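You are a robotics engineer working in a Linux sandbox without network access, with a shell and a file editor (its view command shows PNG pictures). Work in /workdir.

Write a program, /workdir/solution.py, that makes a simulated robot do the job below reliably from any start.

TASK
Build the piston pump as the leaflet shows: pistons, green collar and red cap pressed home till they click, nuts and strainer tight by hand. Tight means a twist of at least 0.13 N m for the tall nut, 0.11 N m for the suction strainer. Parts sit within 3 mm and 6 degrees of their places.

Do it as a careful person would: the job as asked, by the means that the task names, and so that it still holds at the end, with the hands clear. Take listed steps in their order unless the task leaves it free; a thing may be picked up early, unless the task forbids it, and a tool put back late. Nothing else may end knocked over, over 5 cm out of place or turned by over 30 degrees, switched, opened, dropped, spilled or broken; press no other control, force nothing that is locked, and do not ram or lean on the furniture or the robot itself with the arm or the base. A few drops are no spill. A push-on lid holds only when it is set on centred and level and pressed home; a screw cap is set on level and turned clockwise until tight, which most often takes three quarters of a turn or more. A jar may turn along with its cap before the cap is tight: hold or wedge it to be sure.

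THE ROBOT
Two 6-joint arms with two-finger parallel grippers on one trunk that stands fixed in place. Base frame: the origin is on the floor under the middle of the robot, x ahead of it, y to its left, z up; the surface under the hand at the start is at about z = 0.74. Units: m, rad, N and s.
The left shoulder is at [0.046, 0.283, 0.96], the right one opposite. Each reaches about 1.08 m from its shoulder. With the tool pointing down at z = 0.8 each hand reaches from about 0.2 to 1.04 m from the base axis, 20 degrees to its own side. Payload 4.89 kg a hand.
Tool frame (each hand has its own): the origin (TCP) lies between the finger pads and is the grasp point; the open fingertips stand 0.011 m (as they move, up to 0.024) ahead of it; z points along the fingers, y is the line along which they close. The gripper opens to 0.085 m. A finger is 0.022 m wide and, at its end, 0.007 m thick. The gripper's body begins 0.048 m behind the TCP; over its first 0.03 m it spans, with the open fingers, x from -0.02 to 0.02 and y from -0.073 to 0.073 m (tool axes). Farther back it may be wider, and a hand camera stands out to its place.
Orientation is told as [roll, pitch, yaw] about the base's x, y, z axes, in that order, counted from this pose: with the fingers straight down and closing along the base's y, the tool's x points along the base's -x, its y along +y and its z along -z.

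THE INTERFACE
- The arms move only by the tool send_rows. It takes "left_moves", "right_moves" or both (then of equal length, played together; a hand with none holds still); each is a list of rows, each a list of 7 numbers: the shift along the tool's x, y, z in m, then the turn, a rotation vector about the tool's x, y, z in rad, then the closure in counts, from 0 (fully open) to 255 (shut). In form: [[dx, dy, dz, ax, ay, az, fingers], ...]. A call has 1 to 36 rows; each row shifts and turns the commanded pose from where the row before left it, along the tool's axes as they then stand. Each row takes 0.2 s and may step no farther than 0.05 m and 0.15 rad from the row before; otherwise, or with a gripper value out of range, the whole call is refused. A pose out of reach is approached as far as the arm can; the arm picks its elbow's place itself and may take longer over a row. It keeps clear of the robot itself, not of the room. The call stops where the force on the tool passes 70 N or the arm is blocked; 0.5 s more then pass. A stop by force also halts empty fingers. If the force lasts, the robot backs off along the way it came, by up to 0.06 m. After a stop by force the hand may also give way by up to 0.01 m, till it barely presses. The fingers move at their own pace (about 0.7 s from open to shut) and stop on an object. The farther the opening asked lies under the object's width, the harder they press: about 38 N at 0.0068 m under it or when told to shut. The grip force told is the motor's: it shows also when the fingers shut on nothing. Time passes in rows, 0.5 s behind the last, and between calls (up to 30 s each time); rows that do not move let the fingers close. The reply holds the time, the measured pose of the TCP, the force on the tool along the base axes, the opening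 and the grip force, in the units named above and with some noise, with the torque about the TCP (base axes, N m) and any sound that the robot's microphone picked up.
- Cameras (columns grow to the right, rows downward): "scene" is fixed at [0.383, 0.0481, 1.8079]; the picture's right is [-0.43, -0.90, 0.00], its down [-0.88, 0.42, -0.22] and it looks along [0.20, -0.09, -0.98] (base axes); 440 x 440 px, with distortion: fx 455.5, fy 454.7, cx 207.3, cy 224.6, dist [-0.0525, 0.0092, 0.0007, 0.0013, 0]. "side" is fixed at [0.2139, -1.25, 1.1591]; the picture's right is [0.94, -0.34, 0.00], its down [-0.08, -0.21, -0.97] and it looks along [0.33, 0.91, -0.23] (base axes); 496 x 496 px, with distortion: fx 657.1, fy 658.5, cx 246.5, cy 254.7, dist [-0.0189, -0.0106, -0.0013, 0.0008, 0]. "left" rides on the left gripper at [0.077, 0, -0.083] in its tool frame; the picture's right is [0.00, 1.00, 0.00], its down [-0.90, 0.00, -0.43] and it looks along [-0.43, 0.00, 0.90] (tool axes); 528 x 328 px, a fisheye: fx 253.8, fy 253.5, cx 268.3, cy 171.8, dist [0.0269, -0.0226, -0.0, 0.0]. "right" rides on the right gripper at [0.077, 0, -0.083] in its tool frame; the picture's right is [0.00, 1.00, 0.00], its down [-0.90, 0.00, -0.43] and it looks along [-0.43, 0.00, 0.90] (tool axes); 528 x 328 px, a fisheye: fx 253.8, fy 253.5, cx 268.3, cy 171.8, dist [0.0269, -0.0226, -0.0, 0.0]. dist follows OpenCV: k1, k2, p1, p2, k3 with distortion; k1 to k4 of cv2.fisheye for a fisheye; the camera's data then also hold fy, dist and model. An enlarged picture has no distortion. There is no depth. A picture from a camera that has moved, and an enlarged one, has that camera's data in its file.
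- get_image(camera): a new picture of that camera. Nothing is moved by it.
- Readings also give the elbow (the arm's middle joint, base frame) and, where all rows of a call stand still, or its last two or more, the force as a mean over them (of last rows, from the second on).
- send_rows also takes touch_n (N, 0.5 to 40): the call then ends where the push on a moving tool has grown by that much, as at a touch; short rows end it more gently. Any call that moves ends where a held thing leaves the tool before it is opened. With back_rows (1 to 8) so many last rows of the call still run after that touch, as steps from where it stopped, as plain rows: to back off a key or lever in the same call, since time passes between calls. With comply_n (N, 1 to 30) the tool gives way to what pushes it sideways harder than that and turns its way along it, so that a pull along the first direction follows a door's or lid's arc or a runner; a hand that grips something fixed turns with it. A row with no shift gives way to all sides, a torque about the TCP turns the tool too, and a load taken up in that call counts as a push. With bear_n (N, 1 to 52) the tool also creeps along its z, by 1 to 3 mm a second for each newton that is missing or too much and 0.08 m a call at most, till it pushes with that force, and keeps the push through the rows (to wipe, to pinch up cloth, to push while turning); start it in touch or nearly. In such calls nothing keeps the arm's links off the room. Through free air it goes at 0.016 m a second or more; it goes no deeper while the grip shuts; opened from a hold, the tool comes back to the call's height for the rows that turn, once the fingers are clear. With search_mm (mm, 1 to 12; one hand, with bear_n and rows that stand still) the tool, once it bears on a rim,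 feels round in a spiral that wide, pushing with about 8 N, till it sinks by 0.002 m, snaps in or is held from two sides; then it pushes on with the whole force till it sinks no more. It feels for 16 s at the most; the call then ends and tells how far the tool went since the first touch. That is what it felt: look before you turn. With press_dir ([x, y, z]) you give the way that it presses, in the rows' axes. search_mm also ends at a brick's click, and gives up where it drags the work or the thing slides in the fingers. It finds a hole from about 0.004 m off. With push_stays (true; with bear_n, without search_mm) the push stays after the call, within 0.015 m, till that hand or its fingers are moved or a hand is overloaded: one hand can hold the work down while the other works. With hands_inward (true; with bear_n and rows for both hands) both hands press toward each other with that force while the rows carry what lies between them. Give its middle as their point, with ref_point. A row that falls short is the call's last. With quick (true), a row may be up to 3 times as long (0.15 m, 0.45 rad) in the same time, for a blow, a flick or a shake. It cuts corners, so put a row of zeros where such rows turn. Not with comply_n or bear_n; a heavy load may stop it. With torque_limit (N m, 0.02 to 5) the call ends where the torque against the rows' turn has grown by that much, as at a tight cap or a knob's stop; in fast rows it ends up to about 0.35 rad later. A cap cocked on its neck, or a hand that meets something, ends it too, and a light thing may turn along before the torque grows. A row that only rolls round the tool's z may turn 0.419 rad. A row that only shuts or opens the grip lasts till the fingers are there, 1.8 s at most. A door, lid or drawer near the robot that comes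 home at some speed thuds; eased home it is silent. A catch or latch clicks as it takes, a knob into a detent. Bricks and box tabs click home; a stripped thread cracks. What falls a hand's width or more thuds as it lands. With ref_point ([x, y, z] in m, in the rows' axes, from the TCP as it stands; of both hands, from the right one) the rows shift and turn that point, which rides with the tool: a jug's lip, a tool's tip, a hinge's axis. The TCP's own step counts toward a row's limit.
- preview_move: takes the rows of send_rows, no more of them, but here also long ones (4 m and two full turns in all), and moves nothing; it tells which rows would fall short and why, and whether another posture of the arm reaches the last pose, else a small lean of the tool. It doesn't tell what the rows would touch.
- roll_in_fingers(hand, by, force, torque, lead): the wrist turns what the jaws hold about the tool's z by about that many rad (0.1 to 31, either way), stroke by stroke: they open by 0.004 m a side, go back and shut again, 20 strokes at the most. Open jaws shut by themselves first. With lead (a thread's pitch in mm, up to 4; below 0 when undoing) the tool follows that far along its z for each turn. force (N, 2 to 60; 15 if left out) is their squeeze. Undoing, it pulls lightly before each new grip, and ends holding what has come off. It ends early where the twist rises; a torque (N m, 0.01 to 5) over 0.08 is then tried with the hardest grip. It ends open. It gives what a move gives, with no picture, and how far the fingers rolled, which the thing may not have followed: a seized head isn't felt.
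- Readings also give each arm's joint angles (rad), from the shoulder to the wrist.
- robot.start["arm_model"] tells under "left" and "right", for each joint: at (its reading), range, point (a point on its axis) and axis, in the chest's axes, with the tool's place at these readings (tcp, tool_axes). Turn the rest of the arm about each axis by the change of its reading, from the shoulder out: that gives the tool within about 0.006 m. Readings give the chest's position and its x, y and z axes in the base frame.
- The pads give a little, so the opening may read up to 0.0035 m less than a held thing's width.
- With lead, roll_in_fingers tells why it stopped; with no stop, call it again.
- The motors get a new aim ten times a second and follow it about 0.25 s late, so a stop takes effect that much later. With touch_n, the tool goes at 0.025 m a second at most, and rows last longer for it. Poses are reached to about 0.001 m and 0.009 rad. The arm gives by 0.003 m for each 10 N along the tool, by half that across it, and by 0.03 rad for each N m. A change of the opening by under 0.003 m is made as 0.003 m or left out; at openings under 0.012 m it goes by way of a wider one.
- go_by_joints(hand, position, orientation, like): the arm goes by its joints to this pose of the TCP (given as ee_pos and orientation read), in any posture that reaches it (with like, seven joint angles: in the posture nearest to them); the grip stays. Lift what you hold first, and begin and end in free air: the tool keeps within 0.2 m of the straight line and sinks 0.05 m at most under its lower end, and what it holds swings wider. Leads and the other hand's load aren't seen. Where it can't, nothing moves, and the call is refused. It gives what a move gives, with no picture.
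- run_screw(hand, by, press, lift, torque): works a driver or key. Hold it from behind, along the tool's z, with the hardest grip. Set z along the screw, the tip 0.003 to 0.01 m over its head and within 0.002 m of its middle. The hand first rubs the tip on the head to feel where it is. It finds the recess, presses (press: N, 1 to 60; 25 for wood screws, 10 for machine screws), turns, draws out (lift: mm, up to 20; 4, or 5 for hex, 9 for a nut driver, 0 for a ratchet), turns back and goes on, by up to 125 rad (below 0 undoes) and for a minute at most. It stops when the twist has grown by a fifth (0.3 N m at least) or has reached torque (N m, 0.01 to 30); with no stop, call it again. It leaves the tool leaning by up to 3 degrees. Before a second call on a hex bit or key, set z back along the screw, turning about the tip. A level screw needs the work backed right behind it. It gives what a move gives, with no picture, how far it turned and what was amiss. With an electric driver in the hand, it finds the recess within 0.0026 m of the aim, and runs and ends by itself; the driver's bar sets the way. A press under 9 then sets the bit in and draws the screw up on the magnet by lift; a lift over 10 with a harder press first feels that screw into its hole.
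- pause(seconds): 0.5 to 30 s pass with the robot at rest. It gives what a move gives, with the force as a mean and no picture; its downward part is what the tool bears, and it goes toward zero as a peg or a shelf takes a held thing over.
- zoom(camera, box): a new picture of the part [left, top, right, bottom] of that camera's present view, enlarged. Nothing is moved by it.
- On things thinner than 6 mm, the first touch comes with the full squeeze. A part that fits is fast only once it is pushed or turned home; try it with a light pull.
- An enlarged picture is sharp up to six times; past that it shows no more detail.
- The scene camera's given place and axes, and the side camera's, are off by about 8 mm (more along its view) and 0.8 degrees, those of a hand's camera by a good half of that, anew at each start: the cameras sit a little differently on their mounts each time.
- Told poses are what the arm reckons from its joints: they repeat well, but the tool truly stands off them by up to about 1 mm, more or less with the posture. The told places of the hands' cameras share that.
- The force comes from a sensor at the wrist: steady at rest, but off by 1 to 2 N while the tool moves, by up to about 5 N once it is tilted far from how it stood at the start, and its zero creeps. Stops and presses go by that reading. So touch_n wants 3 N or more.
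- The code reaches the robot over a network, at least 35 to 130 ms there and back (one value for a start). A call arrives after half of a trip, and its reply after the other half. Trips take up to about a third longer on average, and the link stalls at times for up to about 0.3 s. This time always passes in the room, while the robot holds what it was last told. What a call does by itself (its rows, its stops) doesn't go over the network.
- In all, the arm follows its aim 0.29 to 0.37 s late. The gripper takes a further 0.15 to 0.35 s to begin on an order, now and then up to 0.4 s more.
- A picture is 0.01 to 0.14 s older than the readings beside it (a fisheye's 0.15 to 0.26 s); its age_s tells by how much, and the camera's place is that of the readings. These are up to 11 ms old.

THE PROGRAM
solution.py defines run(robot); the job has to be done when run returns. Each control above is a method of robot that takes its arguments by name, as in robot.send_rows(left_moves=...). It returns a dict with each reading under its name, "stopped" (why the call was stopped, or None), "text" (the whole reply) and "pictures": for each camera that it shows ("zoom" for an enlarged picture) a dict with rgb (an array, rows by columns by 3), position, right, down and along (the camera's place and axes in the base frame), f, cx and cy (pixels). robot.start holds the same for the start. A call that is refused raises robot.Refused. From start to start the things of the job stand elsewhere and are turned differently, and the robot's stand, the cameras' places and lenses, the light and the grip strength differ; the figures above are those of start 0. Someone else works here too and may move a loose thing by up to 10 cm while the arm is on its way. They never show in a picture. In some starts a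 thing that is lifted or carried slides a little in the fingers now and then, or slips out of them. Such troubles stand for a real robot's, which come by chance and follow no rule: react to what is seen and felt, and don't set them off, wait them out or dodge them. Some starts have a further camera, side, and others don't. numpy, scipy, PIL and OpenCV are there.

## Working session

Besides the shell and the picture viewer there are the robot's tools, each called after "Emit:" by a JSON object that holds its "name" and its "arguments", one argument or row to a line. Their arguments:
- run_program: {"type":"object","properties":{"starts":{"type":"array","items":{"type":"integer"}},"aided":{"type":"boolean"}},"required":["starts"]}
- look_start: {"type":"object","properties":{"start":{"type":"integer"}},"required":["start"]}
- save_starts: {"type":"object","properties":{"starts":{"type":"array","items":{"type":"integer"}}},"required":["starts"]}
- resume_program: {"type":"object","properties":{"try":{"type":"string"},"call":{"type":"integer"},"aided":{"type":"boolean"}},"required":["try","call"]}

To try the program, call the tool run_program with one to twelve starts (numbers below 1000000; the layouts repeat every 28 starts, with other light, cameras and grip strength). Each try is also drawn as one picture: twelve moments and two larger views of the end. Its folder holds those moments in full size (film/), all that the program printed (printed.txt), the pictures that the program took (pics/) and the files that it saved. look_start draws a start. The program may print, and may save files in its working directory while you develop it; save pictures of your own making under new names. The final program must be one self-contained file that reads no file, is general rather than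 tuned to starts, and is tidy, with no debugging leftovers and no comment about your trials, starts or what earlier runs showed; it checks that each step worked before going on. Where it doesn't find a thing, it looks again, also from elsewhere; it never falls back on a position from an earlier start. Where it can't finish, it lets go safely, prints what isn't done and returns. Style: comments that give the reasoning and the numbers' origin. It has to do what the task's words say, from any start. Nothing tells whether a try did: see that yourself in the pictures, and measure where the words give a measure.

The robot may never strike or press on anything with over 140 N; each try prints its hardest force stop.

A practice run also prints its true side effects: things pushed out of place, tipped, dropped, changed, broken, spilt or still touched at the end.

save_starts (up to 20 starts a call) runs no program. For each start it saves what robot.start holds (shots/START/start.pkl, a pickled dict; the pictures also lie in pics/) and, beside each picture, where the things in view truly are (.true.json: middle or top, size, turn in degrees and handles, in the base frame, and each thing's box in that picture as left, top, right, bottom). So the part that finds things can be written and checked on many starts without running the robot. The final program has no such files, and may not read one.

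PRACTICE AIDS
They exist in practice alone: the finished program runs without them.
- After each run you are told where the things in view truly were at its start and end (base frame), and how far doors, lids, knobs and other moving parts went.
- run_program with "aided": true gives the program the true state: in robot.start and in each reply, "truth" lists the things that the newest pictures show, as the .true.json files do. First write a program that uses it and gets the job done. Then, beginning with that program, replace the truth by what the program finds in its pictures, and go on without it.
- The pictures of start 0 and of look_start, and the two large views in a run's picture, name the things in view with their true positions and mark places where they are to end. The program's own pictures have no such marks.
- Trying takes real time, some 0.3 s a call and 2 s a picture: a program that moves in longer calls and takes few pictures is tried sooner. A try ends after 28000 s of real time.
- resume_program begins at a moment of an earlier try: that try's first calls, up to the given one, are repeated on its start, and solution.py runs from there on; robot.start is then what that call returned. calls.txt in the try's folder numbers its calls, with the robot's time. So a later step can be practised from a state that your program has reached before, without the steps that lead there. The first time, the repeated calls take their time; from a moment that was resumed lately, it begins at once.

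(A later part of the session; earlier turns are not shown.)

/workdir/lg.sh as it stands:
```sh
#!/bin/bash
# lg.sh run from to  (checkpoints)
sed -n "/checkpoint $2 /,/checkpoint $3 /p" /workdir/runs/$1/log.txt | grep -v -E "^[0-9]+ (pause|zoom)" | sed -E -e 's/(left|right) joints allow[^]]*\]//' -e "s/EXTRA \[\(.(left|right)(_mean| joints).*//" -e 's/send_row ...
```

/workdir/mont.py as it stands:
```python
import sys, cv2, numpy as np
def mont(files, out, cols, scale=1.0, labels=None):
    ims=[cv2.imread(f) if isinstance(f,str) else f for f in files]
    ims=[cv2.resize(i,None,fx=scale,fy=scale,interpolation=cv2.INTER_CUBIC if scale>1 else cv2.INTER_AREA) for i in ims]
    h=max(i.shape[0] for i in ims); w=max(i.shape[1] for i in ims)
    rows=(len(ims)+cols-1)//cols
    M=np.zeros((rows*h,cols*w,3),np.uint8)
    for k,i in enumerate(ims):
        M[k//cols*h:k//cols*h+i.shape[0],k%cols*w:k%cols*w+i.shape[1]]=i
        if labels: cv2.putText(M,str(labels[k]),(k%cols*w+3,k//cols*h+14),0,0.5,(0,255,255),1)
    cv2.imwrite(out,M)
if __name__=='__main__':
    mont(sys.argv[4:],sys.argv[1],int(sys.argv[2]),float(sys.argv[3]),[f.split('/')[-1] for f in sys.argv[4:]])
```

```bash
cd /workdir && cat src/g_cell.py src/h_fetch.py
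```

```text
# ------------------------------------------------------------------------- moving about the bench

def thinned(points, step):
    return np.unique(np.round(points / step), axis=0) * step


class Bench:
    """The two hands, and what they know of the things around the housing."""
    GAP = 4.                                     # between a pad and the part, before the fingers close
    # Where to look for parts, from the housing: a first round covers the mat, the rest overlap it.
    SPOTS = ([(x, y) for y in (300, 80, -170, -430) for x in (100, -110)]
             + [(0, y) for y in (-500, -300, 0, 190, 450)] + [(230, y) for y in (350, 100, -150, -420)])

    def __init__(self, robot):
        self.hands = [Hand(robot, "left"), Hand(robot, "right")]
        self.active = self.hands[1]
        self.housing = pose((600, 0, 740))       # until it is found; the task gives the bench's height
        self.loose, self.fitted, self.slots = [], [], list(RACK_SLOTS)
        self.bare, self.snags = np.zeros((0, 3)), np.zeros((0, 3))    # points of free mat; where fingers were stopped
        self.leaflet = None                      # its pose, once it has been seen
        self.album = {}                          # for a spot, the hand that looked at it and what it saw

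    # ---- what is in the way

    def pump(self):
        """Points on the housing, its fixture and all that has been fitted, in the housing's axes."""
        fixture = [Shape(6.).polygon(rectangle(-a, a, -a, a), z).points for a, z in ((91, 7.3), (80, 16))]
        return np.vstack([*fixture, HOUSING.points, *[apply(step.place, step.kind.shape.points) for step in self.fitted]])

    def obstacles(self, without=None):
        """Points on top of everything that stands on the bench."""
        things = [thing.outline for thing in self.loose if thing is not without]
        return np.vstack([self.snags, apply(self.housing, self.pump()), *things])

    def solids(self, housing, without=None):
        """The (shape, pose) of the pump's parts and of the loose ones."""
        return [(HOUSING, housing), *[(step.kind.shape, housing @ step.place) for step in self.fitted],
                *[(thing.kind.shape, thing.frame) for thing in self.loose if thing is not without and thing.quality > LIKELY]]

    def room(self, frame, opening, obstacles):
        """How far the hand, coming down along its fingers to this pose, keeps from the obstacles. Its outline
        was measured: fingers 22 by 8 mm for the last 18 mm, widening to the knuckles; camera; body."""
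        x, y, z = apply(inverse(frame), obstacles).T
        rise = z + tip_depth(opening)
        fingers = np.max([np.abs(x) - np.interp(rise, [18, 36, 38], [11, 13.5, 19.5]),
                          np.abs(y) - opening / 2 - np.interp(rise, [18, 48, 75], [8, 31, 42]), -rise,
                          np.minimum(opening / 2 - self.GAP - np.abs(y), 40 - rise)], axis=0)
        camera = np.max([np.abs(x + 83) - 20, np.abs(y) - 20, 77 - z], axis=0)
        return float(np.min([fingers, camera, np.maximum(np.hypot(x, y) - 58, 80 - z)]))

    def bumps(self, frame):
        """Whether camera, knuckles, body or wrist come within 5 mm of the bench or the leaflet."""
        corners = [(*corner, z) for box, z in ((rectangle(-103, 0, -20, 20), 77), (rectangle(-20, 20, -70, 70), 50)) for corner in box]
        points = apply(frame, [*corners, *loop(45, 80), *loop(50, 150), *loop(60, 220)])
        hits = points[:, 2] < self.housing[2, 3] + 5
        if self.leaflet is not None:
            x, y, z = apply(inverse(self.leaflet), points).T
            hits |= (x > z * CARD_LEAN - 6) & (np.abs(y) < CARD_HALF + 5) & (z < CARD_TOP + 5)
        return hits.any()

    def strain(self, hand, frame, opening=0., obstacles=None):
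        """How awkward a pose is for the hand; infinite if it cannot be taken."""
        spare, twist = hand.posture(frame)
        spare = min(spare, hand.spare_reach(shifted(frame, UP * 50)))
        # Leaning far over towards the robot, the forearm would come down to the bench.
        folded = tilt_of(frame) > 35 * DEG and frame[0, 2] < 0.49 * np.sin(tilt_of(frame))
        if spare < 3 or abs(twist) > hand.WOUND + 3 * DEG or folded or self.bumps(frame):
            return np.inf
        room = 8 if obstacles is None else min(self.room(frame, opening, obstacles), 8)
        return np.inf if room < 0 else 8 - room + 2 - min(spare, 100) / 50 + 0.5 * abs(twist) + 0.3 * abs(yaw_of(frame))

    def around(self, point, without=None):
        """The obstacles near a point, continued down to the bench for the sake of a leaning hand."""
        tops = self.obstacles(without)
        tops = tops[np.linalg.norm((tops - point)[:, :2], axis=1) < 330]
        points = np.vstack([tops, *[thinned(tops, 3) - UP * depth for depth in range(15, 120, 15)]])
        return points[points[:, 2] > self.housing[2, 3]]

    def travel(self, hand, goal):
        """Up, across and down, no higher than what stands on the way asks for."""
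        hang, spread = 25, 75 + 300 * np.sin(max(tilt_of(hand.aim), tilt_of(goal)))
        if hand.load:
            hang, spread = max(32, length(origin(hand.load.frame))), spread + hand.load.kind.radius
        here, there = origin(hand.aim), origin(goal)
        corners = []
        for end in (here, there) if self.leaflet is not None and abs(here[1] - there[1]) > 100 else ():
            behind = apply(inverse(self.leaflet), end)[0] + 60
            if behind > 0:                       # a place beside the leaflet is left and entered from the front
                corners.append(end - behind * self.leaflet[:3, 0])
        route = [here, *corners, there]
        passed = np.vstack([np.linspace(a, b, 30) for a, b in zip(route, route[1:])])
        tops = self.obstacles()
        near = cKDTree(passed[:, :2]).query(tops[:, :2])[0] < spread
        height = max(tops[near, 2].max(initial=self.housing[2, 3]) + hang + 12, min(here[2], there[2]))
        legs = [hand.aim]
        for point, turned in zip(route, [hand.aim] * (len(route) - 1) + [goal]):
            legs.append(hand.within_reach(shifted(turned, np.r_[point[:2], max(point[2], height)] - origin(turned)), 3))
        hand.move(*[b for a, b in zip(legs, legs[1:] + [goal]) if not np.allclose(a, b, atol=0.01)] or [goal])

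    def rest(self, hand):
        """Sends a hand out of the way, high up on its own side."""
        aside = pose((400, hand.sign * 550, 1050))
        if length(origin(hand.aim) - origin(aside)) > 20:
            self.travel(hand, aside)

    def use(self, hand):
        self.rest(self.hands[hand is self.hands[0]])
        self.active = hand

    def nearest_hand(self, frame):
        """The hand in use if it gets there with ease, else the one that has more reach to spare."""
        return max(self.hands, key=lambda hand: min(hand.spare_reach(frame), 100) + 30 * (hand is self.active)
                   + min(hand.sign * frame[1, 3] + 150, 0))

    # ---- looking

    def calibrate(self):
        """Finds the housing, and has each hand look at it from five sides."""
        right, found = self.hands[1], None
        self.use(right)
        for x, y in ((560, -100), (560, 150), (560, -350), (400, -100)):
            right.move(right.within_reach(pose((x, y, 1110))))
            found = find_housing(right.view((148, 0, 388, 240)), self.housing[2, 3])
            if found is not None:
                break
        else:
            raise Trouble("the housing was not found")
        self.housing = found
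        for hand in self.hands[::-1]:
            self.use(hand)
            middle, views = apply(self.housing, UP * DECK), []
            for yaw, slant, distance in ((0, 25.5, 240), (0, 0, 240), (75, 25.5, 220), (0, 35, 320), (-75, 25.5, 220)):
                self.travel(hand, hand.facing(middle, distance, yaw * DEG, slant * DEG))
                views.append(hand.look(middle, 190))
            hand.mount_error, hand.housing, share = calibrate(views, self.housing)
            if share < 0.6:
                raise Trouble(f"the {hand.side} camera could not be calibrated")
            deck = apply(hand.housing, np.vstack([loop(radius, DECK, 20) for radius in (30, 38, 45)]))
            hand.white = np.nanmedian(np.vstack([view.colours(deck) for view in views]), axis=0)
            self.housing = hand.housing

    def overlook(self, spot, hand=None):
        """A picture of 0.36 m of the bench about a spot, told from the housing; with the hand that took it."""
        point = origin(self.housing) + (*spot, 0)
        # The hand stays upright, 0.32 m over the bench, and never goes farther ahead than the housing's rim.
        frame = pose(point + (min(-8, 60 - spot[0]), 0, 320))
        hand = hand or self.nearest_hand(frame)
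        self.use(hand)
        self.travel(hand, hand.within_reach(frame))
        hand.open_to(85)
        return hand, hand.look(point, 360)

    def survey(self, spot, kinds, thorough=True):
        """Notes what rests on mat and tray about a spot; if thorough, also faint matches and parts that have
        fallen over."""
        hand, view = self.overlook(spot, self.album.get(spot, [None])[0])
        others = [thing.outline for thing in self.loose if thing.kind not in [*kinds, TRAY] and thing.quality > LIKELY]
        things = things_in(view, kinds, [apply(hand.housing, self.pump()), *others], thorough)
        self.loose = distinct(self.loose + [thing for thing in things if thing.quality > (FAINT if thorough else LIKELY)])
        self.bare = thinned(np.vstack([self.bare, free_mat(view)]), (30, 30, 20))
        return hand, view

    def known(self, kind):
        things = [thing for thing in self.loose if thing.kind is kind]
        if kind is PISTON:
            things += [Thing(PISTON, rack.frame @ slot, rack.quality, rack=rack) for rack in self.known(RACK) for slot in self.slots]
        return things

    def missing(self):
        had = [thing.kind for kind in KINDS for thing in self.known(kind) if thing.quality > LIKELY]
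        had += [step.kind for step in self.fitted]
        return [kind for kind in KINDS if had.count(kind) < kind.count]

    def take_stock(self):
        for aside in (0, 130, -130):
            if self.leaflet is None:
                near = origin(self.housing) + (210, aside, 0)
                self.travel(self.active, self.active.facing(near, 540, 0))
                self.leaflet = find_leaflet(self.active.look(near, 750), near)
        for spot in self.SPOTS[:8]:
            self.album[spot] = self.survey(spot, [kind for kind in KINDS if kind is not PISTON], thorough=False)
        for spot in self.SPOTS[8:]:
            if self.missing():
                self.survey(spot, self.missing())
        self.album[0, 0] = self.overlook((0, 0))

    def search(self, kind, near):
        """Looks for a part that is gone: near a point first, then farther and farther from it."""
        near = tuple((near - origin(self.housing))[:2])
        for spot in [near, *sorted(self.SPOTS, key=lambda spot: (spot not in self.album, length(np.subtract(spot, near))))]:
            if kind not in self.missing():
                return
            hand, view = self.survey(spot, self.missing())
            for thing in sorted(self.known(kind), key=lambda thing: -thing.quality):
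                if thing.quality <= LIKELY and kind in self.missing():
                    self.inspect(self.nearest_hand(pose(thing.middle)), thing, 0)
            if spot in self.album:               # what has come to lie on something shows as a change
                fitted = [apply(hand.housing @ step.place, step.kind.shape.points) for step in self.fitted if spot != (0, 0)]
                known = fitted + [thing.outline for thing in self.loose if thing.kind.radius < 30 and thing.quality > LIKELY]
                for pixel in arrivals(view, self.album[spot][1], kind, known)[:3]:
                    if kind in self.missing():
                        self.examine(hand, kind, view, pixel)

    def examine(self, hand, kind, view, pixel):
        """Looks from three sides at what a pixel showed, and notes the part if that is it."""
        bench = hand.housing[2, 3]
        over_pump = length((view.on_level(pixel, bench + DECK) - origin(hand.housing))[:2]) < 100
        low, high = (view.on_level(pixel, bench + z) for z in (3, (100 if over_pump else 45) + kind.height / 2))
        middle, views = (low + high) / 2, []
        self.use(hand)
        for yaw, slant in ((0, 25), (-80, 28), (80, 28), (0, 5), (-40, 40), (40, 40)):
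            frame = hand.facing(middle, 210 + 2 * kind.radius, yaw * DEG, slant * DEG)
            if len(views) < 3 and self.strain(hand, frame, 85, self.around(middle)) < np.inf:
                self.travel(hand, frame)
                views.append(hand.look(middle, 80 + 2 * max(kind.radius, kind.height / 2)))
        thing = views and stray(views, kind, low, high, self.solids(hand.housing))
        if thing and thing.quality > STRAY:
            self.loose.append(Thing(kind, thing.frame, 1., None))

    def inspect(self, hand, thing, yaw):
        """Looks closely at a part, from two sides if need be, and corrects its pose. Forgets it if it is gone."""
        kind, obstacles = thing.kind, self.around(thing.middle)
        top = thing.outline[:, 2].max()
        over = [hand.within_reach(pose((*thing.middle[:2], top + 50 + 1.5 * max(kind.radius, 20) + higher), turn), 8)
                for turn in (yaw, 0) for higher in (0, 30, 60)]
        over = [frame for frame in over if self.strain(hand, frame) < np.inf and self.room(frame, 85, obstacles) > 8]
        self.use(hand)
        afar = [hand.facing(thing.middle, 250, 0, slant * DEG) for slant in (10, 25, 40)]
        for frame in over[:1] + [frame for frame in afar if not self.bumps(frame)][:1]:
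            self.travel(hand, frame)
            hand.open_to(85)
            view = hand.look(thing.middle, max(85, 2.6 * kind.radius, 1.6 * kind.height))
            found = locate(view, kind, thing.middle, thing.level, 10)
            if found and found.quality > LIKELY:
                thing.frame, thing.quality = found.frame, found.quality
                if kind is RACK:
                    self.slots = [slot for slot in RACK_SLOTS if view.painted(thing.frame @ slot, PISTON.side.patches[:1]) > 0.5]
                return True
        self.loose.remove(thing)
        return False

    def oversee(self, hand):
        """Brings the camera over the pump. The housing has some play in its fixture and shifts under a push."""
        middle = apply(hand.housing, UP * DECK)
        self.travel(hand, hand.facing(middle, 240, 0))
        hand.open_to(85)
        share, found = refine(hand.look(middle, 190), HOUSING, hand.housing, [2, 2, 0, 0, 0, 0.02], others=self.solids(hand.housing)[1:])
        if share > 0.5:
            change = inverse(hand.housing) @ found
            for each in self.hands:
                each.housing = each.housing @ change
            self.housing = hand.housing

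# ------------------------------------------------------------------------------- fetching a part

class Fetcher(Bench):
    def placing(self, hand, step, grip):
        """The hand's pose that puts the part, so held, in its place."""
        place, turn = hand.housing @ step.place, yaw_of(grip.frame)
        if step.torque:                          # with the wrist wound back for a first stroke
            place = pose(origin(place), hand.WOUND - 10 * DEG - hand.twist(pose(origin(place))) - turn)
        elif step.yaw is not None:
            place = pose(origin(place), yaw_of(hand.housing) + step.yaw - turn)
        return place @ grip.frame

    def picks(self, thing, holds):
        """Of these holds, the ways to pick a part up as (strain, hand, grip), the easiest first."""
        obstacles = self.around(thing.middle, without=thing.rack or thing)
        ways = [(self.strain(hand, thing.frame @ grip.frame, grip.width + 2 * self.GAP, obstacles)
                 + (hand is not self.active) + grip.fault, hand, grip) for hand in self.hands for grip in holds]
        return sorted([way for way in ways if way[0] < np.inf], key=lambda way: way[0])

    def direct(self, thing, step):
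        """The easiest (strain, hand, grip) that takes the part straight to its place, or None."""
        ways = [(strain + self.strain(hand, shifted(self.placing(hand, step, grip), UP * step.entry)) + 10 * abs(grip.frame[1, 2]), hand, grip)
                for strain, hand, grip in self.picks(thing, ready_grips(thing))]
        return min([way for way in ways if way[0] < np.inf], key=lambda way: way[0], default=None)

    def relays(self, thing):
        """The ways to pick a part up in order to put it down again: (quarter turns then left, hand, grip), best first."""
        near = [(shape, inverse(where)) for shape, where in self.solids(self.housing, thing.rack or thing)
                if length(origin(where) - thing.middle) < 180]

        def solid(points):
            return sum(shape.contains(apply(into, points)) for shape, into in near) + (points[..., 2] < self.housing[2, 3]) > 0
        ways = [(round(thing.kind.quarter_turns(grip.attitude())), hand, grip) for _, hand, grip in self.picks(thing, any_grips(thing, solid))]
        return sorted(ways, key=lambda way: way[0])

    def rests_for(self, hand, grip, near, without=None):
        """Poses on the free mat in which the hand can put the part down, the nearest first."""
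        room, attitude = cKDTree(self.obstacles(without)[:, :2]).query(self.bare[:, :2])[0], grip.attitude()
        spots = self.bare[room > grip.kind.radius + 30, :2]
        for spot in sorted(spots, key=lambda spot: length(spot - near[:2])):
            rests = [pose((*spot, hand.housing[2, 3]), turn) @ attitude for turn in span(np.pi, 30 * DEG)[1:]]
            rest = min(rests, key=lambda rest: self.strain(hand, rest @ grip.frame))
            if self.strain(hand, rest @ grip.frame) < np.inf:
                if self.strain(hand, rest @ grip.frame, grip.width + 7, self.around(origin(rest), without)) < np.inf:
                    yield rest

    def plan(self, thing, step):
        """The hand and grip to pick a part with, and where to put it down first if it cannot go straight to its
        place: because it lies askew or on something, or is out of reach of the hand that gets to the pump."""
        way = thing.level is not None and self.direct(thing, step)
        if way:
            return *way[1:], None
        relays = self.relays(thing)
        for left in (0, 1, 2):
            for _, hand, grip in [way for way in relays if way[0] == left][:6]:
                for rest in islice(self.rests_for(hand, grip, thing.middle, thing), 12 if left else None):
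                    moved = Thing(thing.kind, rest)
                    if any(way[0] < left for way in self.relays(moved)) if left else self.direct(moved, step):
                        return hand, grip, rest
        return None, None, None

    def grasp(self, hand, thing, grip):
        """Lowers the open fingers round a part and closes them."""
        kind, pick = thing.kind, thing.frame @ grip.frame
        before = pick @ pose(UP * grip.rise())
        hand.open_to(grip.width + 2 * self.GAP)
        self.travel(hand, before)
        hand.settle(before)
        self.loose = [other for other in self.loose if other is not thing]
        if kind is not PISTON and thing.level is not None:        # of these too much may now be hidden
            view = hand.look(thing.middle, max(85, 2.6 * kind.radius))
            look = kind.look(thing.frame)
            scores, count = edge_scores(view, look.shape, thing.frame, grid(1.4, 0.7), 0.7)
            if count and scores.max() < 0.3 * look.clarity:
                raise Trouble(f"the {kind.name} is no longer where it was")
        if hand.feel(pick, step=3) > 1.5:
            tips = [(0, side * (hand.opening / 2 + 4), -tip_depth(hand.opening)) for side in (-1, 1)]
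            self.snags = np.vstack([self.snags, apply(hand.pose, tips)])
            raise Trouble(f"the fingers met something on their way to the {kind.name}")
        # The hand has arrived a little off, which counts except across the pads: they centre the part.
        miss = inverse(pick) @ hand.pose
        hand.load = Grip(kind, grip.width, grip.frame @ shifted(miss, (0, -miss[1, 3], 0)))
        hand.open_to(0)
        if thing.rack:
            self.slots = [slot for slot in self.slots if not np.allclose(thing.rack.frame @ slot, thing.frame)]
            if hand.feel(shifted(hand.aim, -17 * thing.frame[:3, 2]), touch=10, step=3) > 3:
                hand.let_go()
                self.slots = RACK_SLOTS          # to be counted anew
                raise Trouble("the piston did not come out of the rack")
            hand.clear = hand.aim

    def put_down(self, hand, rest):
        kind, goal = hand.load.kind, rest @ hand.load.frame
        self.travel(hand, shifted(goal, UP * 20))
        hand.feel(shifted(goal, -UP * 10), step=3)
        self.loose.append(Thing(kind, rest))
        hand.let_go()

    def fetch(self, step):
        """Finds a part for this step and picks it up; returns the hand that holds it."""
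        kind, seen = step.kind, None
        for _ in range(20):
            if not self.known(kind):
                self.search(kind, origin(self.active.pose))
            if not self.known(kind):
                break
            # A stray is taken first, for it may be in the way.
            thing = max(self.known(kind), key=lambda thing: (thing.level is None, thing.quality > LIKELY, -(self.direct(thing, step) or [99])[0]))
            hand, grip, rest = self.plan(thing, step)
            looker, target = hand or self.nearest_hand(pose(thing.middle)), thing.rack or thing
            if seen != (looker, target) and thing.level is not None:      # a hand goes by its own camera
                seen = looker, target
                if not self.inspect(looker, target, yaw_of(thing.frame @ grip.frame) if grip else 0):
                    self.search(kind, thing.middle)
            elif hand is None:
                raise Trouble(f"the fingers have no way to get at the {kind.name}")
            else:
                self.use(hand)
                self.grasp(hand, thing, grip)
                if rest is None:
                    return hand
                self.put_down(hand, rest)
                seen = None
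        raise Trouble(f"no {kind.name} was found")
```

```bash
cd /workdir && cat src/i_job.py wrap.py build.py t23.py dev.py x_fast.py
```

```text
# ------------------------------------------------------------------------------------ the assembly

class Job(Fetcher):
    PITCH = 1.5 / (2 * np.pi)                    # of the threads, in mm a radian
    STROKE = 300 * DEG                           # five flats of a nut, and within the wrist's range

    def __init__(self, robot):
        super().__init__(robot)
        self.refused = robot.Refused
        self.screwed = {}                        # for each step on a thread: hand, grip, flats' yaw, turn so far

    # ---- putting in

    def measure(self, hand):
        """Looks whether the part still sits in the fingers as it was picked, and corrects the grip if not."""
        grip, kind = hand.load, hand.load.kind
        view = hand.look(apply(hand.pose @ inverse(grip.frame), kind.middle), max(2.6 * kind.radius, 1.4 * kind.height, 50) + 12)
        held = slid(view, kind, inverse(grip.frame))
        if held is not None:
            grip.frame = inverse(held)

    def insert(self, hand, step):
        """Carries the part to its guide and slides it in. Returns how far it stayed short of its place."""
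        way = hand.housing[:3, :3] @ step.way
        # The cam bearing has to pass over the shaft's end before it gets to the cam.
        start = -way * (step.entry + 3 + 26 * (step.kind is CAM_BEARING))
        self.travel(hand, shifted(self.placing(hand, step, hand.load), start + UP * (25 if step.kind is PISTON else 5)))
        for _ in range(3):
            if step.kind is not PISTON:          # of which the fingers show too little
                self.measure(hand)
            goal = self.placing(hand, step, hand.load)
            hand.settle(shifted(goal, start))
            proud = hand.feel(shifted(goal, -way * step.drop), touch=7) + step.drop
            if step.torque and proud < step.entry and self.start_thread(hand, step):
                return proud
            if not step.torque and abs(proud - step.entry) < 2.5:
                hand.grope(way)
                proud = (origin(goal) - origin(hand.pose)) @ way
            if not step.torque and proud < step.entry - 2.5:
                return proud
            hand.move(shifted(goal, start))
        raise Trouble(f"the {step.kind.name} does not go into its place")

    def tamp(self, hand, step, proud, force):
        """Pushes a part home with the fingertips, for friction alone bears less than a click takes. Returns
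        how far they then feel it short of its place."""
        place, way = hand.housing @ step.place, hand.housing[:3, :3] @ step.way
        if step.kind is PISTON:                  # with the side of the shut fingers, leaning clear of the studs
            home = place @ pose(pitch=-90 * DEG) @ pose((-9.5, 0, -5), 0, -5 * DEG) @ pose(UP * tip_depth(0))
        else:                                    # the tips touch 1 mm before their measured depth
            home = pose(apply(place, UP * (step.top + tip_depth(step.straddle) + 1)), yaw_of(hand.aim) * (step.kind is not RING))
        before = shifted(home, -way * (max(proud, 0) + 4))
        hand.move(shifted(before, UP * 18 * (step.kind is PISTON)))
        hand.open_to(step.straddle)
        if step.kind is PISTON and hand.feel(before, step=3) > 3:
            raise Trouble("the fingers found no room behind the piston")
        beyond = 3 + force / 2                   # the arm gives by up to half a millimetre a newton
        proud = hand.feel(shifted(home, way * beyond), touch=force) - beyond
        hand.move(before)
        return proud

    def seat(self, hand, step, proud):
        """It is home if it is felt at its depth, and, where it is to click, has been heard to."""
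        for harder in (0, 8):
            proud = self.tamp(hand, step, proud, step.force + harder)
            if -4.5 < proud < 2 and (not step.click or "snap" in hand.sounds or harder):
                return
        raise Trouble(f"the {step.kind.name} is {proud:.0f} mm short of its place")

    # ---- screwing on

    def start_thread(self, hand, step):
        """Gives the part a first stroke about its own axis, lightly pressed on. Returns whether it then
        stands a light pull."""
        axis, first = hand.housing @ step.place, shifted(hand.aim, -UP * 1.2)
        turns = np.linspace(0, self.STROKE - 12 * DEG, 7)[1:]
        before = hand.twist(hand.pose)
        hand.send([row for turn in turns for row in
                   hand.rows_to(axis @ pose(-UP * self.PITCH * turn, -turn) @ inverse(axis) @ first, 2)], torque_limit=0.15)
        turned = before - hand.twist(hand.pose)
        if hand.feel(shifted(hand.aim, UP * 7), touch=6) < 3:
            return False
        low = hand.pose[2, 3] - axis[2, 3] + self.PITCH * turned
        self.screwed[step] = Thread(hand, hand.load, yaw_of(hand.pose), low, turned)
        hand.load = None
        return True

    def wound_back(self, step):
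        """The pose in which the hand takes the part by its flats with the wrist wound far back."""
        thread = self.screwed[step]
        hand = thread.hand
        frame = pose(apply(hand.housing @ step.place, UP * (thread.height - self.PITCH * thread.turned)), thread.yaw)
        return frame @ pose(yaw=(hand.WOUND - hand.twist(frame)) // (60 * DEG) * 60 * DEG)

    def stroke(self, step, angle, pace, **options):
        thread = self.screwed[step]
        turned = thread.hand.turn(min(angle, thread.hand.twist(thread.hand.aim) + thread.hand.WOUND), pace, **options)
        thread.turned, thread.yaw = thread.turned + turned, yaw_of(thread.hand.pose)
        return turned

    def regrip(self, step, opening):
        """Opens, winds back, and closes to this opening."""
        thread = self.screwed[step]
        hand, goal = thread.hand, self.wound_back(step)
        hand.send(hand.finger_rows(thread.grip.width + 9) + hand.spin_rows(hand.twist(goal) - hand.twist(hand.aim))
                  + hand.rows_to(goal, 5) + [hand.row()] + hand.finger_rows(opening))

    def run_down(self, step):
        """Spins the part down with a light grip, to just short of its seat: the ring rests on three tubes
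        between the studs, and would tip under one nut that is down before the others."""
        thread, stalls = self.screwed[step], 0
        while thread.turned < step.run - 1.8 and stalls < 3:
            self.regrip(step, thread.grip.width - 3)
            stalls += self.stroke(step, min(self.STROKE, step.run - 1.5 - thread.turned), 0.41, torque_limit=0.15) < 0.7
        if thread.turned < step.run - 7:
            thread.hand.unscrew()
            thread.hand.load = self.screwed.pop(step).grip
            raise Trouble(f"the {step.kind.name} binds on its thread")
        self.leave(step)

    def leave(self, step):
        thread = self.screwed[step]
        thread.hand.load = thread.grip
        thread.hand.let_go()

    def tighten(self, step):
        """Turns the part with the hardest grip till the wrist reads its twist. Returns how far it went."""
        thread = self.screwed[step]
        hand, before = thread.hand, thread.turned
        self.use(hand)
        hand.open_to(thread.grip.width + 9)
        self.travel(hand, shifted(self.wound_back(step), UP * thread.grip.rise()))
        if hand.feel(self.wound_back(step), step=3) > 1.5:
            raise Trouble(f"the fingers met something on their way to the {step.kind.name}")
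        slack = hand.torque
        hand.open_to(0)
        for _ in range(12):
            # The seat takes 0.06 N m a degree, so it is neared slowly and then tried in steps of a degree or so.
            for _ in range(8):
                self.stroke(step, 0.022, 1)
                if hand.torque - slack > step.torque:
                    self.leave(step)
                    return thread.turned - before
                if hand.torque - slack < 0.07 and thread.turned - before > 0.1:
                    break
            if hand.twist(hand.aim) < 0.5 - hand.WOUND:
                self.regrip(step, 0)
            self.stroke(step, 2, 0.03, torque_limit=0.1)
        self.leave(step)
        raise Trouble(f"the {step.kind.name} does not get tight")

    def tighten_all(self, steps):
        """In rounds, since the ring rocks: till none of them turns any more."""
        for _ in range(5):
            if max([self.tighten(step) for step in steps]) < 0.2 or len(steps) == 1:
                return
        raise Trouble(f"the {steps[0].kind.name}s do not stay tight")

    # ---- the steps, and what to do when one goes wrong

    def fit(self, step):
        if step not in self.screwed:
            hand = self.fetch(step)
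            hand.sounds = ""
            proud = self.insert(hand, step)
            if not step.torque:
                hand.let_go()
                return self.seat(hand, step, proud)
            self.run_down(step)
        alike = [other for other in self.screwed if other.kind is step.kind]
        if len(alike) == step.kind.count:
            self.tighten_all(alike[::-1])

    def clear_hand(self):
        """Backs the hand in use out of where it is, and puts down what it may still hold."""
        hand = self.active
        grip, hand.load = hand.load, None
        if grip:
            hand.send([hand.row()] * 3)          # empty fingers now shut
            hand.load = Grip(grip.kind, hand.opening, grip.frame) if hand.opening > 3 else None
        if hand.clear is not None and length(origin(hand.clear) - origin(hand.pose)) < 70:
            hand.move(hand.clear)
        if hand.load:
            for rest in self.rests_for(hand, hand.load, origin(hand.pose)):
                return self.put_down(hand, rest)

    def on_its_guide(self, hand, step):
        """How far a part that has been left in its place is seen short of it; None if it is not there."""
        self.oversee(hand)
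        kind, place, way = step.kind, hand.housing @ step.place, hand.housing[:3, :3] @ step.way
        view = hand.look(apply(place, kind.middle), max(70, 2.7 * kind.radius))
        others = self.solids(hand.housing)
        turns = np.arange(0, kind.period, 6 * DEG) if step.yaw is not None and kind.period else [0]
        shifts = np.vstack([grid(1, 0.5) - way * proud for proud in np.arange(-2, step.entry + 1)])
        results = scan(view, kind.shape, [place @ pose(yaw=turn) for turn in turns], shifts, 0.6, others)
        found = weightiest(fits_of(view, kind, results[:2], [0.3, 0.3, 2, 0.02, 0.02, 0.05], others))
        return (origin(place) - origin(found.frame)) @ way if found and found.quality > LIKELY else None

    def recover(self, step):
        """Takes stock after a mishap. Returns whether the step could be finished as things were left."""
        hand, where = self.active, origin(self.active.pose)
        self.clear_hand()
        if step in self.screwed or step.kind not in self.missing():
            return False
        if length((where - origin(self.housing))[:2]) < 90 and not step.torque:
            proud = self.on_its_guide(hand, step)
            if proud is not None:
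                self.travel(hand, pose(apply(hand.housing @ step.place, UP * step.top) + UP * (proud + 40), yaw_of(hand.housing @ step.place)))
                self.seat(hand, step, proud)
                return True
        self.search(step.kind, where)
        return False

    def persist(self, action, mend):
        for attempt in range(7):
            try:
                return attempt and mend() or action()
            except (Trouble, self.refused) as trouble:
                print(f"Attempt {attempt + 1}: {trouble}.")
                last = trouble
        raise Trouble(str(last))

    def review(self):
        """Notes where the pump now stands and what it looks like."""
        self.oversee(self.active)
        self.album[0, 0] = self.overlook((0, 0), self.active)

    def build(self):
        self.persist(self.calibrate, self.clear_hand)
        self.persist(self.take_stock, self.clear_hand)
        for step in leaflet()[len(self.fitted):]:
            self.persist(lambda: self.fit(step), lambda: self.recover(step))
            self.fitted.append(step)
            self.persist(self.review, self.clear_hand)

    def finish(self):
        self.clear_hand()
        for hand in sorted(self.hands, key=lambda hand: hand is not self.active):
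            self.rest(hand)


class Thread:
    """A part on its thread: the hand and grip that turn it, the yaw of its flats, how high over its place
    the hand held it when it caught, and how far it has been turned since."""

    def __init__(self, hand, grip, yaw, height, turned):
        self.hand, self.grip, self.yaw, self.height, self.turned = hand, grip, yaw, height, turned


def run(robot):
    job = Job(robot)
    for part in (job.build, job.finish):
        try:
            part()
        except (Trouble, robot.Refused) as trouble:
            print(f"Given up: {trouble}.")
    left = [step.kind.name for step in leaflet()[len(job.fitted):]]
    print("Not done: " + ", ".join(left) + "." if left else "The pump is built.")

# ======================================================================= development wrapper
import io,os,pickle,time,traceback,base64,zlib
np.set_printoptions(suppress=True,linewidth=170,precision=2)
_LOG=open('log.txt','w'); _N=[0]; _T0=time.time()
def log(*a):
    _LOG.write(' '.join(str(x) for x in a)+'\n'); _LOG.flush()
_print=print
def print(*a):
    log('PRINT',*a); _print(*a)
def six(f): 
    return np.r_[origin(f),Rotation.from_matrix(f[:3,:3]).as_euler('xyz')[::-1]/DEG]
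NAMED={k.name:k for k in KINDS}
class _Proxy:
    def __init__(s,r): s.r=r; s.start=pickle.loads(zlib.decompress(base64.b64decode(STUB))) if STUB else r.start; s.Refused=r.Refused; s.job=None
    def __getattr__(s,name):
        def call(**k):
            _N[0]+=1
            r=getattr(s.r,name)(**k)
            side=k.get('hand') or ('left' if 'left_moves' in k else 'right' if 'right_moves' in k else None)
            a={q:(len(v) if q.endswith('moves') else np.round(v,2) if q in('press_dir','ref_point') else v) for q,v in k.items()}
            if name=='send_rows': a['c']=k[side+'_moves'][-1][6]
            line=f'{_N[0]} {name.replace("send_rows","")} '+' '.join(f'{q.replace("_moves","")}={v}' for q,v in a.items())
            if side and side+'_ee_pos' in r:
                h=[h for h in s.job.hands if h.side==side][0]; o=r[side+'_orientation']
                p=pose(np.array(r[side+'_ee_pos'])*1e3+h.offset,o[2],o[1],o[0]); H=h.housing if h.housing is not None else np.eye(4)
                line+=f" | t{r['time_s']:.0f} at{np.round(six(inverse(H)@p),1)} err{np.round(origin(p)-origin(h.aim),1)} F{np.round(r[side+'_wrist_force'],1)} Tq{np.round(r[side+'_wrist_torque'],2)} w{r[side+'_grip_width']*1e3:.1f} f{r[side+'_finger_force']}"
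            txt=[l for l in r.get('text','').split('\n') if l.strip() and not l.startswith(('time_s','left_','right_','chest')) and 'joints allow' not in l]
            if name not in('zoom',): line+=' || '+' / '.join(txt)
            extra=[q for q in r if q not in s.start and q!='truth' and 'joints allow' not in q and 'mean force' not in q]
            if extra: line+=f' EXTRA {[(q,r[q]) for q in extra]}'
            log(line); return r
        return call
os.makedirs('fits',exist_ok=True)
_view=Hand.view; _VIEWS=[]
def _v(s,box):
    v=_view(s,box); v.n=_N[0]; v.side=s.side; v.im=None
    pic=dict(rgb=v.rgb.astype(np.uint8),f=v.f,cx=v.centre[0],cy=v.centre[1],position=origin(v.told)/1e3,right=v.told[:3,0],down=v.told[:3,1],along=v.told[:3,2])
    pickle.dump(dict(pic=pic,hand=s.pose,opening=s.opening,mount=s.mount_error,white=s.white,housing=s.housing,side=s.side,fitted=len(_JOB[0].fitted)),open(f'fits/{v.n:04d}.pkl','wb'))
    cv2.imwrite(f'fits/{v.n:04d}.jpg',pic['rgb'][...,::-1])
    return v
Hand.view=_v
def _draw(view,t,others=()):
    im=view.rgb.astype(np.uint8)[...,::-1].copy(); P,_=t.kind.look(t.frame).shape.seen(t.frame,view,others)
    for u in view.project(apply(t.frame,P)): cv2.circle(im,(int(u[0]*16),int(u[1]*16)),14,(0,0,255),-1,cv2.LINE_AA,4)
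    cv2.imwrite(f'fits/{view.n:04d}.jpg',im); pickle.dump((t.kind.name,t.frame),open(f'fits/{view.n:04d}.fit','wb'))
_loc=locate
def locate(view,kind,near,level,reach,fallen=True,others=()):
    t=_loc(view,kind,near,level,reach,fallen,others)
    if view.pixel_size(near)<.45:
        log(f'   fit@{view.n} {kind.name}',*((f'q {t.quality:.2f}','in housing',np.round(six(inverse(view.housing)@t.frame),1),'tilt',round(tilt_of(t.frame)/DEG)) if t else ('NONE',)))
        if t: _draw(view,t)
    return t
_stray=stray
def stray(views,kind,low,high,others):
    t0=time.time(); t=_stray(views,kind,low,high,others)
    pickle.dump(([v.n for v in views],kind.name,low,high,[(k.name,w) if k else (None,w) for s,w in others for k in [next((k for k in KINDS if k.shape is s),None)]]),open(f'fits/{views[0].n:04d}.stray','wb'))
    log(f'   STRAY@{[v.n for v in views]} {kind.name} {time.time()-t0:.0f}s',*((f'q {t.quality:.2f}','middle',np.round(t.middle-origin(views[0].housing),1),'tilt',round(tilt_of(t.frame)/DEG)) if t else ('NONE',)))
    if t:
        for v in views: _draw(v,t,others)
    return t
_arr=arrivals
def arrivals(view,before,kind,known):
    r=_arr(view,before,kind,known); log(f'   arrivals@{view.n} vs {before.n}',[np.round(p) for p in r]); return r
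_STEPS=leaflet(); leaflet=lambda:_STEPS
class _P(pickle.Pickler):
    def persistent_id(s,o):
        if isinstance(o,Kind): return ('kind',o.name)
        if isinstance(o,Step): return ('step',_STEPS.index(o))
        if isinstance(o,Hand): return ('hand',_JOB[0].hands.index(o))
        if isinstance(o,View): return ('view',dict(rgb=o.rgb.astype(np.uint8),f=o.f,cx=o.centre[0],cy=o.centre[1],position=origin(o.told)/1e3,right=o.told[:3,0],down=o.told[:3,1],along=o.told[:3,2]),o.hand_pose,85.,inverse(o.told)@o.camera,o.white,o.housing,o.n)
        if isinstance(o,(Thing,Grip,Thread)): return (type(o).__name__,o.__dict__)
class _U(pickle.Unpickler):
    def persistent_load(s,p):
        if p[0]=='kind': return NAMED[p[1]]
        if p[0]=='step': return _STEPS[p[1]]
        if p[0]=='view': v=View(*p[1:7]); v.n=p[7]; return v
        if p[0]=='hand': return _JOB[0].hands[p[1]]
        o=object.__new__(globals()[p[0]]); o.__dict__.update(p[1]); return o
def _save(j):
    st=dict(hands=[{k:v for k,v in h.__dict__.items() if k!='robot'} for h in j.hands],fitted=len(j.fitted),
            rest={k:v for k,v in j.__dict__.items() if k not in('hands','fitted','refused')})
    b=io.BytesIO(); _P(b).dump(st)
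    pickle.dump(dict(n=_N[0],blob=b.getvalue()),open(f'state{len(j.fitted):02d}.pkl','wb')); log(f'==== checkpoint {len(j.fitted)} call {_N[0]} real {time.time()-_T0:.0f}s')
class _Stop(BaseException): pass
class _Fitted(list):
    def append(s,x):
        list.append(s,x); _save(_JOB[0])
        if len(s)>=STOP: raise _Stop()
_JOB=[None]; _init=Job.__init__; _cal=Job.calibrate; _stock=Job.take_stock
def _i(j,robot):
    _init(j,robot); robot.job=j; _JOB[0]=j; j.fitted=_Fitted()
    if STATE:
        st=pickle.loads(zlib.decompress(base64.b64decode(STATE))); _N[0]=st["n"]; st=_U(io.BytesIO(st['blob'])).load(); log('==== checkpoint',st['fitted'],'resumed')
        j.fitted=_Fitted(leaflet()[:st['fitted']]); j.__dict__.update(st['rest'])
        for h,d in zip(j.hands,st["hands"]): h.__dict__.update(d)
def _c(j):
    if not STATE:
        _cal(j)
        for h in j.hands: log('cal',h.side,six(h.mount_error),six(h.housing),h.white)
def _s(j):
    if not STATE:
        _stock(j); log('stock',[(t.kind.name,round(t.quality,2),np.round(t.middle-origin(j.housing)),round(tilt_of(t.frame)/DEG)) for t in j.loose],'leaflet',None if j.leaflet is None else six(inverse(j.housing)@j.leaflet)); _save(j)
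        if STOP==0: raise _Stop()
Job.__init__=_i; Job.calibrate=_c; Job.take_stock=_s
_run=run
def run(robot):
    try: _run(_Proxy(robot))
    except _Stop: pass
    except Exception: log(traceback.format_exc()); _print(traceback.format_exc()[-500:])
    _print('fitted',len(_JOB[0].fitted),'calls',_N[0],'real',round(time.time()-_T0))
_over=Bench.oversee
def _o(j,hand):
    h0=hand.housing; _over(j,hand); log('   housing moved',six(inverse(h0)@hand.housing)[[0,1,3]] if hand.housing is not h0 else 'NOT FOUND')
Bench.oversee=_o

def _trace(cls,name,show=lambda r,*a:r):
    f=getattr(cls,name)
    def g(j,*a,**k):
        r=f(j,*a,**k); log(f'   <{name}>',show(r,*a)); return r
    setattr(cls,name,g)
_trace(Job,'tamp',lambda r,h,s,*a:(s.kind.name,round(r,1),h.sounds)); _trace(Job,'insert',lambda r,h,s:(s.kind.name,round(r,1)))
_trace(Job,'tighten',lambda r,s:(round(r,2),round(_JOB[0].screwed[s].turned,2))); _trace(Job,'start_thread'); _trace(Job,'on_its_guide')
_trace(Job,'measure',lambda r,h:six(inverse(h.load.frame))); _trace(Job,'grasp',lambda r,h,t,g:(t.kind.name,six(inverse(h.load.frame))))
_trace(Job,'plan',lambda r,t,s:(t.kind.name,r[0] and r[0].side,r[1] and six(t.frame@r[1].frame)[3:],None if r[2] is None else six(inverse(_JOB[0].housing)@r[2])))
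_trace(Job,'survey',lambda r,sp,k,*a:(np.round(sp),[(t.kind.name,round(t.quality,2),np.round(t.middle-origin(_JOB[0].housing)),round(tilt_of(t.frame)/DEG)) for t in _JOB[0].loose if t.kind in k] if len(k)<5 else ''))

_slid=slid
def slid(view,kind,held):
    r=_slid(view,kind,held); H=view.hand_pose
    k=scan(view,kind.shape,[H@held],grid(1.2,.6)@H[:3,:3].T,.7)
    log(f'   held@{view.n} {kind.name} kept {k[0][0] if k else -1:.2f}','' if r is None else f'SLID {six(r)} from {six(held)} score {agreement(view,kind.shape,H@r)[0]:.2f}')
    im=view.rgb.astype(np.uint8)[...,::-1].copy()
    for f,c in ((H@held,(0,0,255)),)+(((H@r,(0,255,0)),) if r is not None else ()):
        for u in view.project(apply(f,kind.shape.seen(f,view)[0])): cv2.circle(im,(int(u[0]*16),int(u[1]*16)),14,c,-1,cv2.LINE_AA,4)
    cv2.imwrite(f'fits/{view.n:04d}.jpg',im)
    return r
import warnings; warnings.filterwarnings('ignore',message='Gimbal')

_fl=find_leaflet
def find_leaflet(view,near):
    r=_fl(view,near); im=view.rgb.astype(np.uint8)[...,::-1].copy()
    if r is not None:
        log('   leaflet score',scan(view,CARD,[r],grid(5,5),5)[0][0])
        for u in view.project(apply(r,CARD.points)): cv2.circle(im,(int(u[0]),int(u[1])),1,(0,0,255),-1)
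    cv2.imwrite('leaflet.jpg',im); return r
#!/usr/bin/env python3
"""build.py final | build.py STOP [run_dir checkpoint] [+extra.py]"""
import sys,glob,pickle,base64,zlib
src=''.join(open(f).read() for f in sorted(glob.glob('/workdir/src/[a-z]_*.py')))
args=[a for a in sys.argv[1:] if not a.startswith('+')]; extra=''.join(open(a[1:]).read() for a in sys.argv[1:] if a.startswith('+'))
if args[0]!='final':
    state=None
    if len(args)>1:
        raw=open(f'/workdir/runs/{args[1]}/state{int(args[2]):02d}.pkl','rb').read()
        state=base64.b64encode(zlib.compress(raw)).decode()
        print('resume',args[1],'call',pickle.loads(raw)['n'])
    stub=pickle.load(open('/workdir/shots/0/start.pkl','rb')); stub['pictures']={k:{**v,'rgb':v['rgb']*0} for k,v in stub['pictures'].items() if k in('left','right')}
    src+=f'\nSTUB={base64.b64encode(zlib.compress(pickle.dumps(stub))).decode() if state else None!r}\n'
    src+=f'\nSTOP={int(args[0])}\nSTATE={state!r}\n'+open('/workdir/wrap.py').read()+extra
compile(src,'solution.py','exec'); open('/workdir/solution.py','w').write(src)
exec(open("/workdir/dev.py").read())
import sys,re
from multiprocessing import Pool
cases=[]
for run in sys.argv[1:]:
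    L=open(f'runs/{run}/log.txt').read()
    for n in sorted(set(int(x) for x in re.findall(r'fit@(\d+) ',L))): cases.append((run,n))
def one(c):
    v=load(*c)
    if v.kind is None or v.kind is RACK: return None
    k=v.kind; m=apply(v.fit,k.middle); rel=m-origin(v.housing)
    if length(rel[:2])<85: return None
    level=16*(abs(rel[0]-20)<75 and abs(rel[1]+215)<73)
    global weightiest
    keep=[]; w0=weightiest
    def w(f): keep.extend(f); return w0(f)
    weightiest=w; t0=time.time(); t=locate(v,k,m,level,10); weightiest=w0
    if t is None: return f'{c} {k.name} NONE'
    best=max(f[0] for f in keep); riv=[f for f in keep if abs(tilt_of(f[1].frame)-tilt_of(t.frame))>.3]
    r=max(riv,key=lambda f:f[0]) if riv else None
    d=length(t.middle-m); dt=(tilt_of(t.frame)-tilt_of(v.fit))/DEG
    flag=d>1 or abs(dt)>5 or t.quality<.7 or (r and r[0]>.7*best)
    return f"{'!!' if flag else '  '} {c} {k.name} q{t.quality:.2f} w{best:.1f} tilt {tilt_of(t.frame)/DEG:.0f} d{d:.1f} dtilt {dt:.0f}"+(f' rival w{r[0]:.1f} q{r[1].quality:.2f} tilt {tilt_of(r[1].frame)/DEG:.0f}' if r else '')+f' {time.time()-t0:.1f}s'
with Pool(2) as p:
    R=[r for r in p.map(one,cases) if r]
print(len(R)); print('\n'.join(r for r in R if not r.startswith('  ') or any(s in r for s in('cap','strainer'))))
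print('\n'.join([r for r in R if 'element' in r][:8]))
import glob,pickle,time,cv2,numpy as np
from mont import mont
np.set_printoptions(suppress=True,linewidth=170,precision=2)
exec(''.join(open(f).read() for f in sorted(glob.glob('/workdir/src/[a-z]_*.py'))))
def over(view,shape,frame,others=(),scale=1,im=None,col=(0,0,255)):
    if im is None: im=cv2.resize(view.rgb.astype(np.uint8)[...,::-1],None,fx=scale,fy=scale,interpolation=cv2.INTER_CUBIC)
    P,_=shape.seen(frame,view,others)
    for u in (view.project(apply(frame,P))+.5)*scale-.5: cv2.circle(im,(int(u[0]*16),int(u[1]*16)),14,col,-1,cv2.LINE_AA,4)
    return im
def hpose(r,h):
    o=r[h+'_orientation']; return pose(np.array(r[h+'_ee_pos'])*1e3,o[2],o[1],o[0])
def mkview(i,*a): return View(i[3],hpose(i[2],i[1]),i[2][i[1]+'_grip_width']*1e3,*a)
def six(f): return np.r_[origin(f),Rotation.from_matrix(f[:3,:3]).as_euler('xyz')[::-1]/DEG]
NAMED={k.name:k for k in KINDS}
def load(run,n):
    d=pickle.load(open(f'/workdir/runs/{run}/fits/{n:04d}.pkl','rb')); v=View(d['pic'],d['hand'],d['opening'],d['mount'],d['white'],d['housing']); v.d=d; v.n=n
    try: name,v.fit=pickle.load(open(f'/workdir/runs/{run}/fits/{n:04d}.fit','rb')); v.kind=NAMED[name]
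    except FileNotFoundError: v.kind=v.fit=None
    return v
def views(run):
    return [load(run,int(f[-8:-4])) for f in sorted(glob.glob(f'/workdir/runs/{run}/fits/*.pkl'))]
import io
def job_at(run,k):
    class R:
        Refused=Exception
        start=pickle.load(open('/workdir/shots/0/start.pkl','rb'))
    j=Job(R()); steps=leaflet()
    class U(pickle.Unpickler):
        def persistent_load(s,p):
            if p[0]=='kind': return NAMED[p[1]]
            if p[0]=='step': return steps[p[1]]
            if p[0]=='view': v=View(*p[1:7]); v.n=p[7]; return v
            if p[0]=='hand': return j.hands[p[1]]
            o=object.__new__(globals()[p[0]]); o.__dict__.update(p[1]); return o
    st=U(io.BytesIO(pickle.load(open(f'/workdir/runs/{run}/state{k:02d}.pkl','rb'))['blob'])).load()
    j.fitted=steps[:st['fitted']]; j.__dict__.update(st['rest'])
    for h,d in zip(j.hands,st['hands']): h.__dict__.update(d)
    return j,steps

def _rd(j,step):
    j.regrip(step,j.screwed[step].grip.width-3); j.stroke(step,j.STROKE,0.41,torque_limit=0.15); j.leave(step)
Job.run_down=_rd; Job.tighten_all=lambda j,steps:None
```

```bash
cd /workdir && ls runs | tail -8; cat x_under.py; grep -n "fit@" runs/027_start32/log.txt | head -30; W=220 ./lg.sh 027_start32 158 172; python3 mont.py v/a.png 3 1.2 runs/027_start32/fits/0166.jpg runs/027_start32/fits/0127.jpg runs/027_start32/fits/0130.jpg
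```

```text
023_start33
024_start0
024_start39
025_start32
025_start49
026_start32
026_start49
027_start32

def _build(j):
    j.calibrate(); j.take_stock(); st={}
    for s in leaflet(): st.setdefault(s.kind,s)
    L,R=j.hands; j.use(R); j.hands=[L,R]
    picks=Fetcher.picks; Fetcher.picks=lambda j,t,h:[w for w in picks(j,t,h) if w[1] is R]
    j.nearest_hand=lambda f:R
    for kind in (ELEMENT,CAP,STRAINER,COLLAR,MAIN_BEARING,CAM_BEARING,NUT):
        try:
            hand=j.fetch(st[kind]); g=hand.load; back=hand.aim@inverse(g.frame)
            goal=pose((480,-60,930),-90*DEG,70*DEG); j.travel(R,shifted(hand.aim,UP*150)); R.move(goal)
            f=R.pose@inverse(g.frame)
            for sl in (75,45):
                L.move(L.facing(origin(f),230,-90*DEG,sl*DEG)); v=L.look(origin(f),70); pickle.dump((kind.name,f),open(f'fits/{v.n:04d}.fit','wb')); log('UNDER',kind.name,v.n)
            j.rest(L); R.move(shifted(back@g.frame,UP*150)); j.put_down(R,back)
        except Trouble as t: print(kind.name,t)
Job.build=_build
81:   fit@66 pump element scan 0.79 q 0.82 in housing [ 76.7 144.7   0.   14.3   0.   -0. ] in hand [  -1.2    2.5 -106.    -0.1   -0.2    0. ]
113:   fit@92 red cap scan 0.87 q 0.86 in housing [-131.3 -229.5    0.    -0.2   -0.    -0. ] in hand [ -0.7   0.9 -94.2   0.2   0.1   0.2]
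114:   fit@92 red cap scan 0.48 q 0.25 in housing [-124.9 -229.7   10.     0.    90.  -173.4] in hand [  5.8   0.6 -84.2 123.7  89.8 -50.1]
144:   fit@116 suction strainer scan 0.75 q 0.67 in housing [-168.9 -111.6    0.    -0.2    0.    -0. ] in hand [   0.1   -0.2 -117.   -15.1    0.2   -0.2]
145:   fit@116 suction strainer scan 0.25 q 0.21 in housing [-169.9  -93.8   16.7    0.    90.    57.5] in hand [   3.8   17.2 -100.4 -153.4   89.7  -81. ]
175:   fit@140 green collar scan 0.85 q 0.88 in housing [-73.8 412.4   0.  -13.6  -0.    0. ] in hand [  1.4   2.4 -85.9 -62.5  -0.1   0.1]
207:   fit@166 main bearing scan 0.89 q 0.36 in housing [-93.8 195.7  -0.   -0.2   0.   -0. ] in hand [ -2.7   5.  -90.8 -30.2   0.2   0.2]
211:   fit@169 main bearing scan 0.90 q 0.87 in housing [-92.5 196.7  -0.   -0.2   0.    0. ] in hand [  28.3    2.8 -147.5   -0.   -15.6    0. ]
241:   fit@193 cam bearing scan 0.95 q 0.98 in housing [-124.2   59.4   -0.    -0.2    0.    -0. ] in hand [ -1.    2.3 -92.7 -14.9  -0.1   0. ]
271:   fit@217 tall nut scan 0.91 q 0.89 in housing [  19.7 -248.5   16.   -13.7    0.    -0. ] in hand [ -0.2   0.7 -92.5  -1.5   0.2  -0.1]
272:   fit@217 tall nut scan 0.88 q 0.48 in housing [  15.5 -248.    24.   -14.8    0.     0. ] in hand [ -4.4   0.2 -84.5  -2.6   0.2  -0.1]
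273:   fit@217 tall nut scan 0.86 q 0.51 in housing [  25.  -249.9   21.1  167.6   36.4    1.4] in hand [  5.3   0.4 -87.5 179.9  36.2   1.5]
274:   fit@217 tall nut scan 0.85 q 0.45 in housing [  22.7 -252.3   21.   172.    29.9   18.6] in hand [   3.5   -2.5  -87.5 -175.7   29.7   18.7]
275:   fit@217 tall nut scan 0.35 q 0.49 in housing [  20.8 -245.2   24.5  -14.9   60.    90. ] in hand [  0.3   4.1 -84.1  -2.8  60.2  89.7]
```

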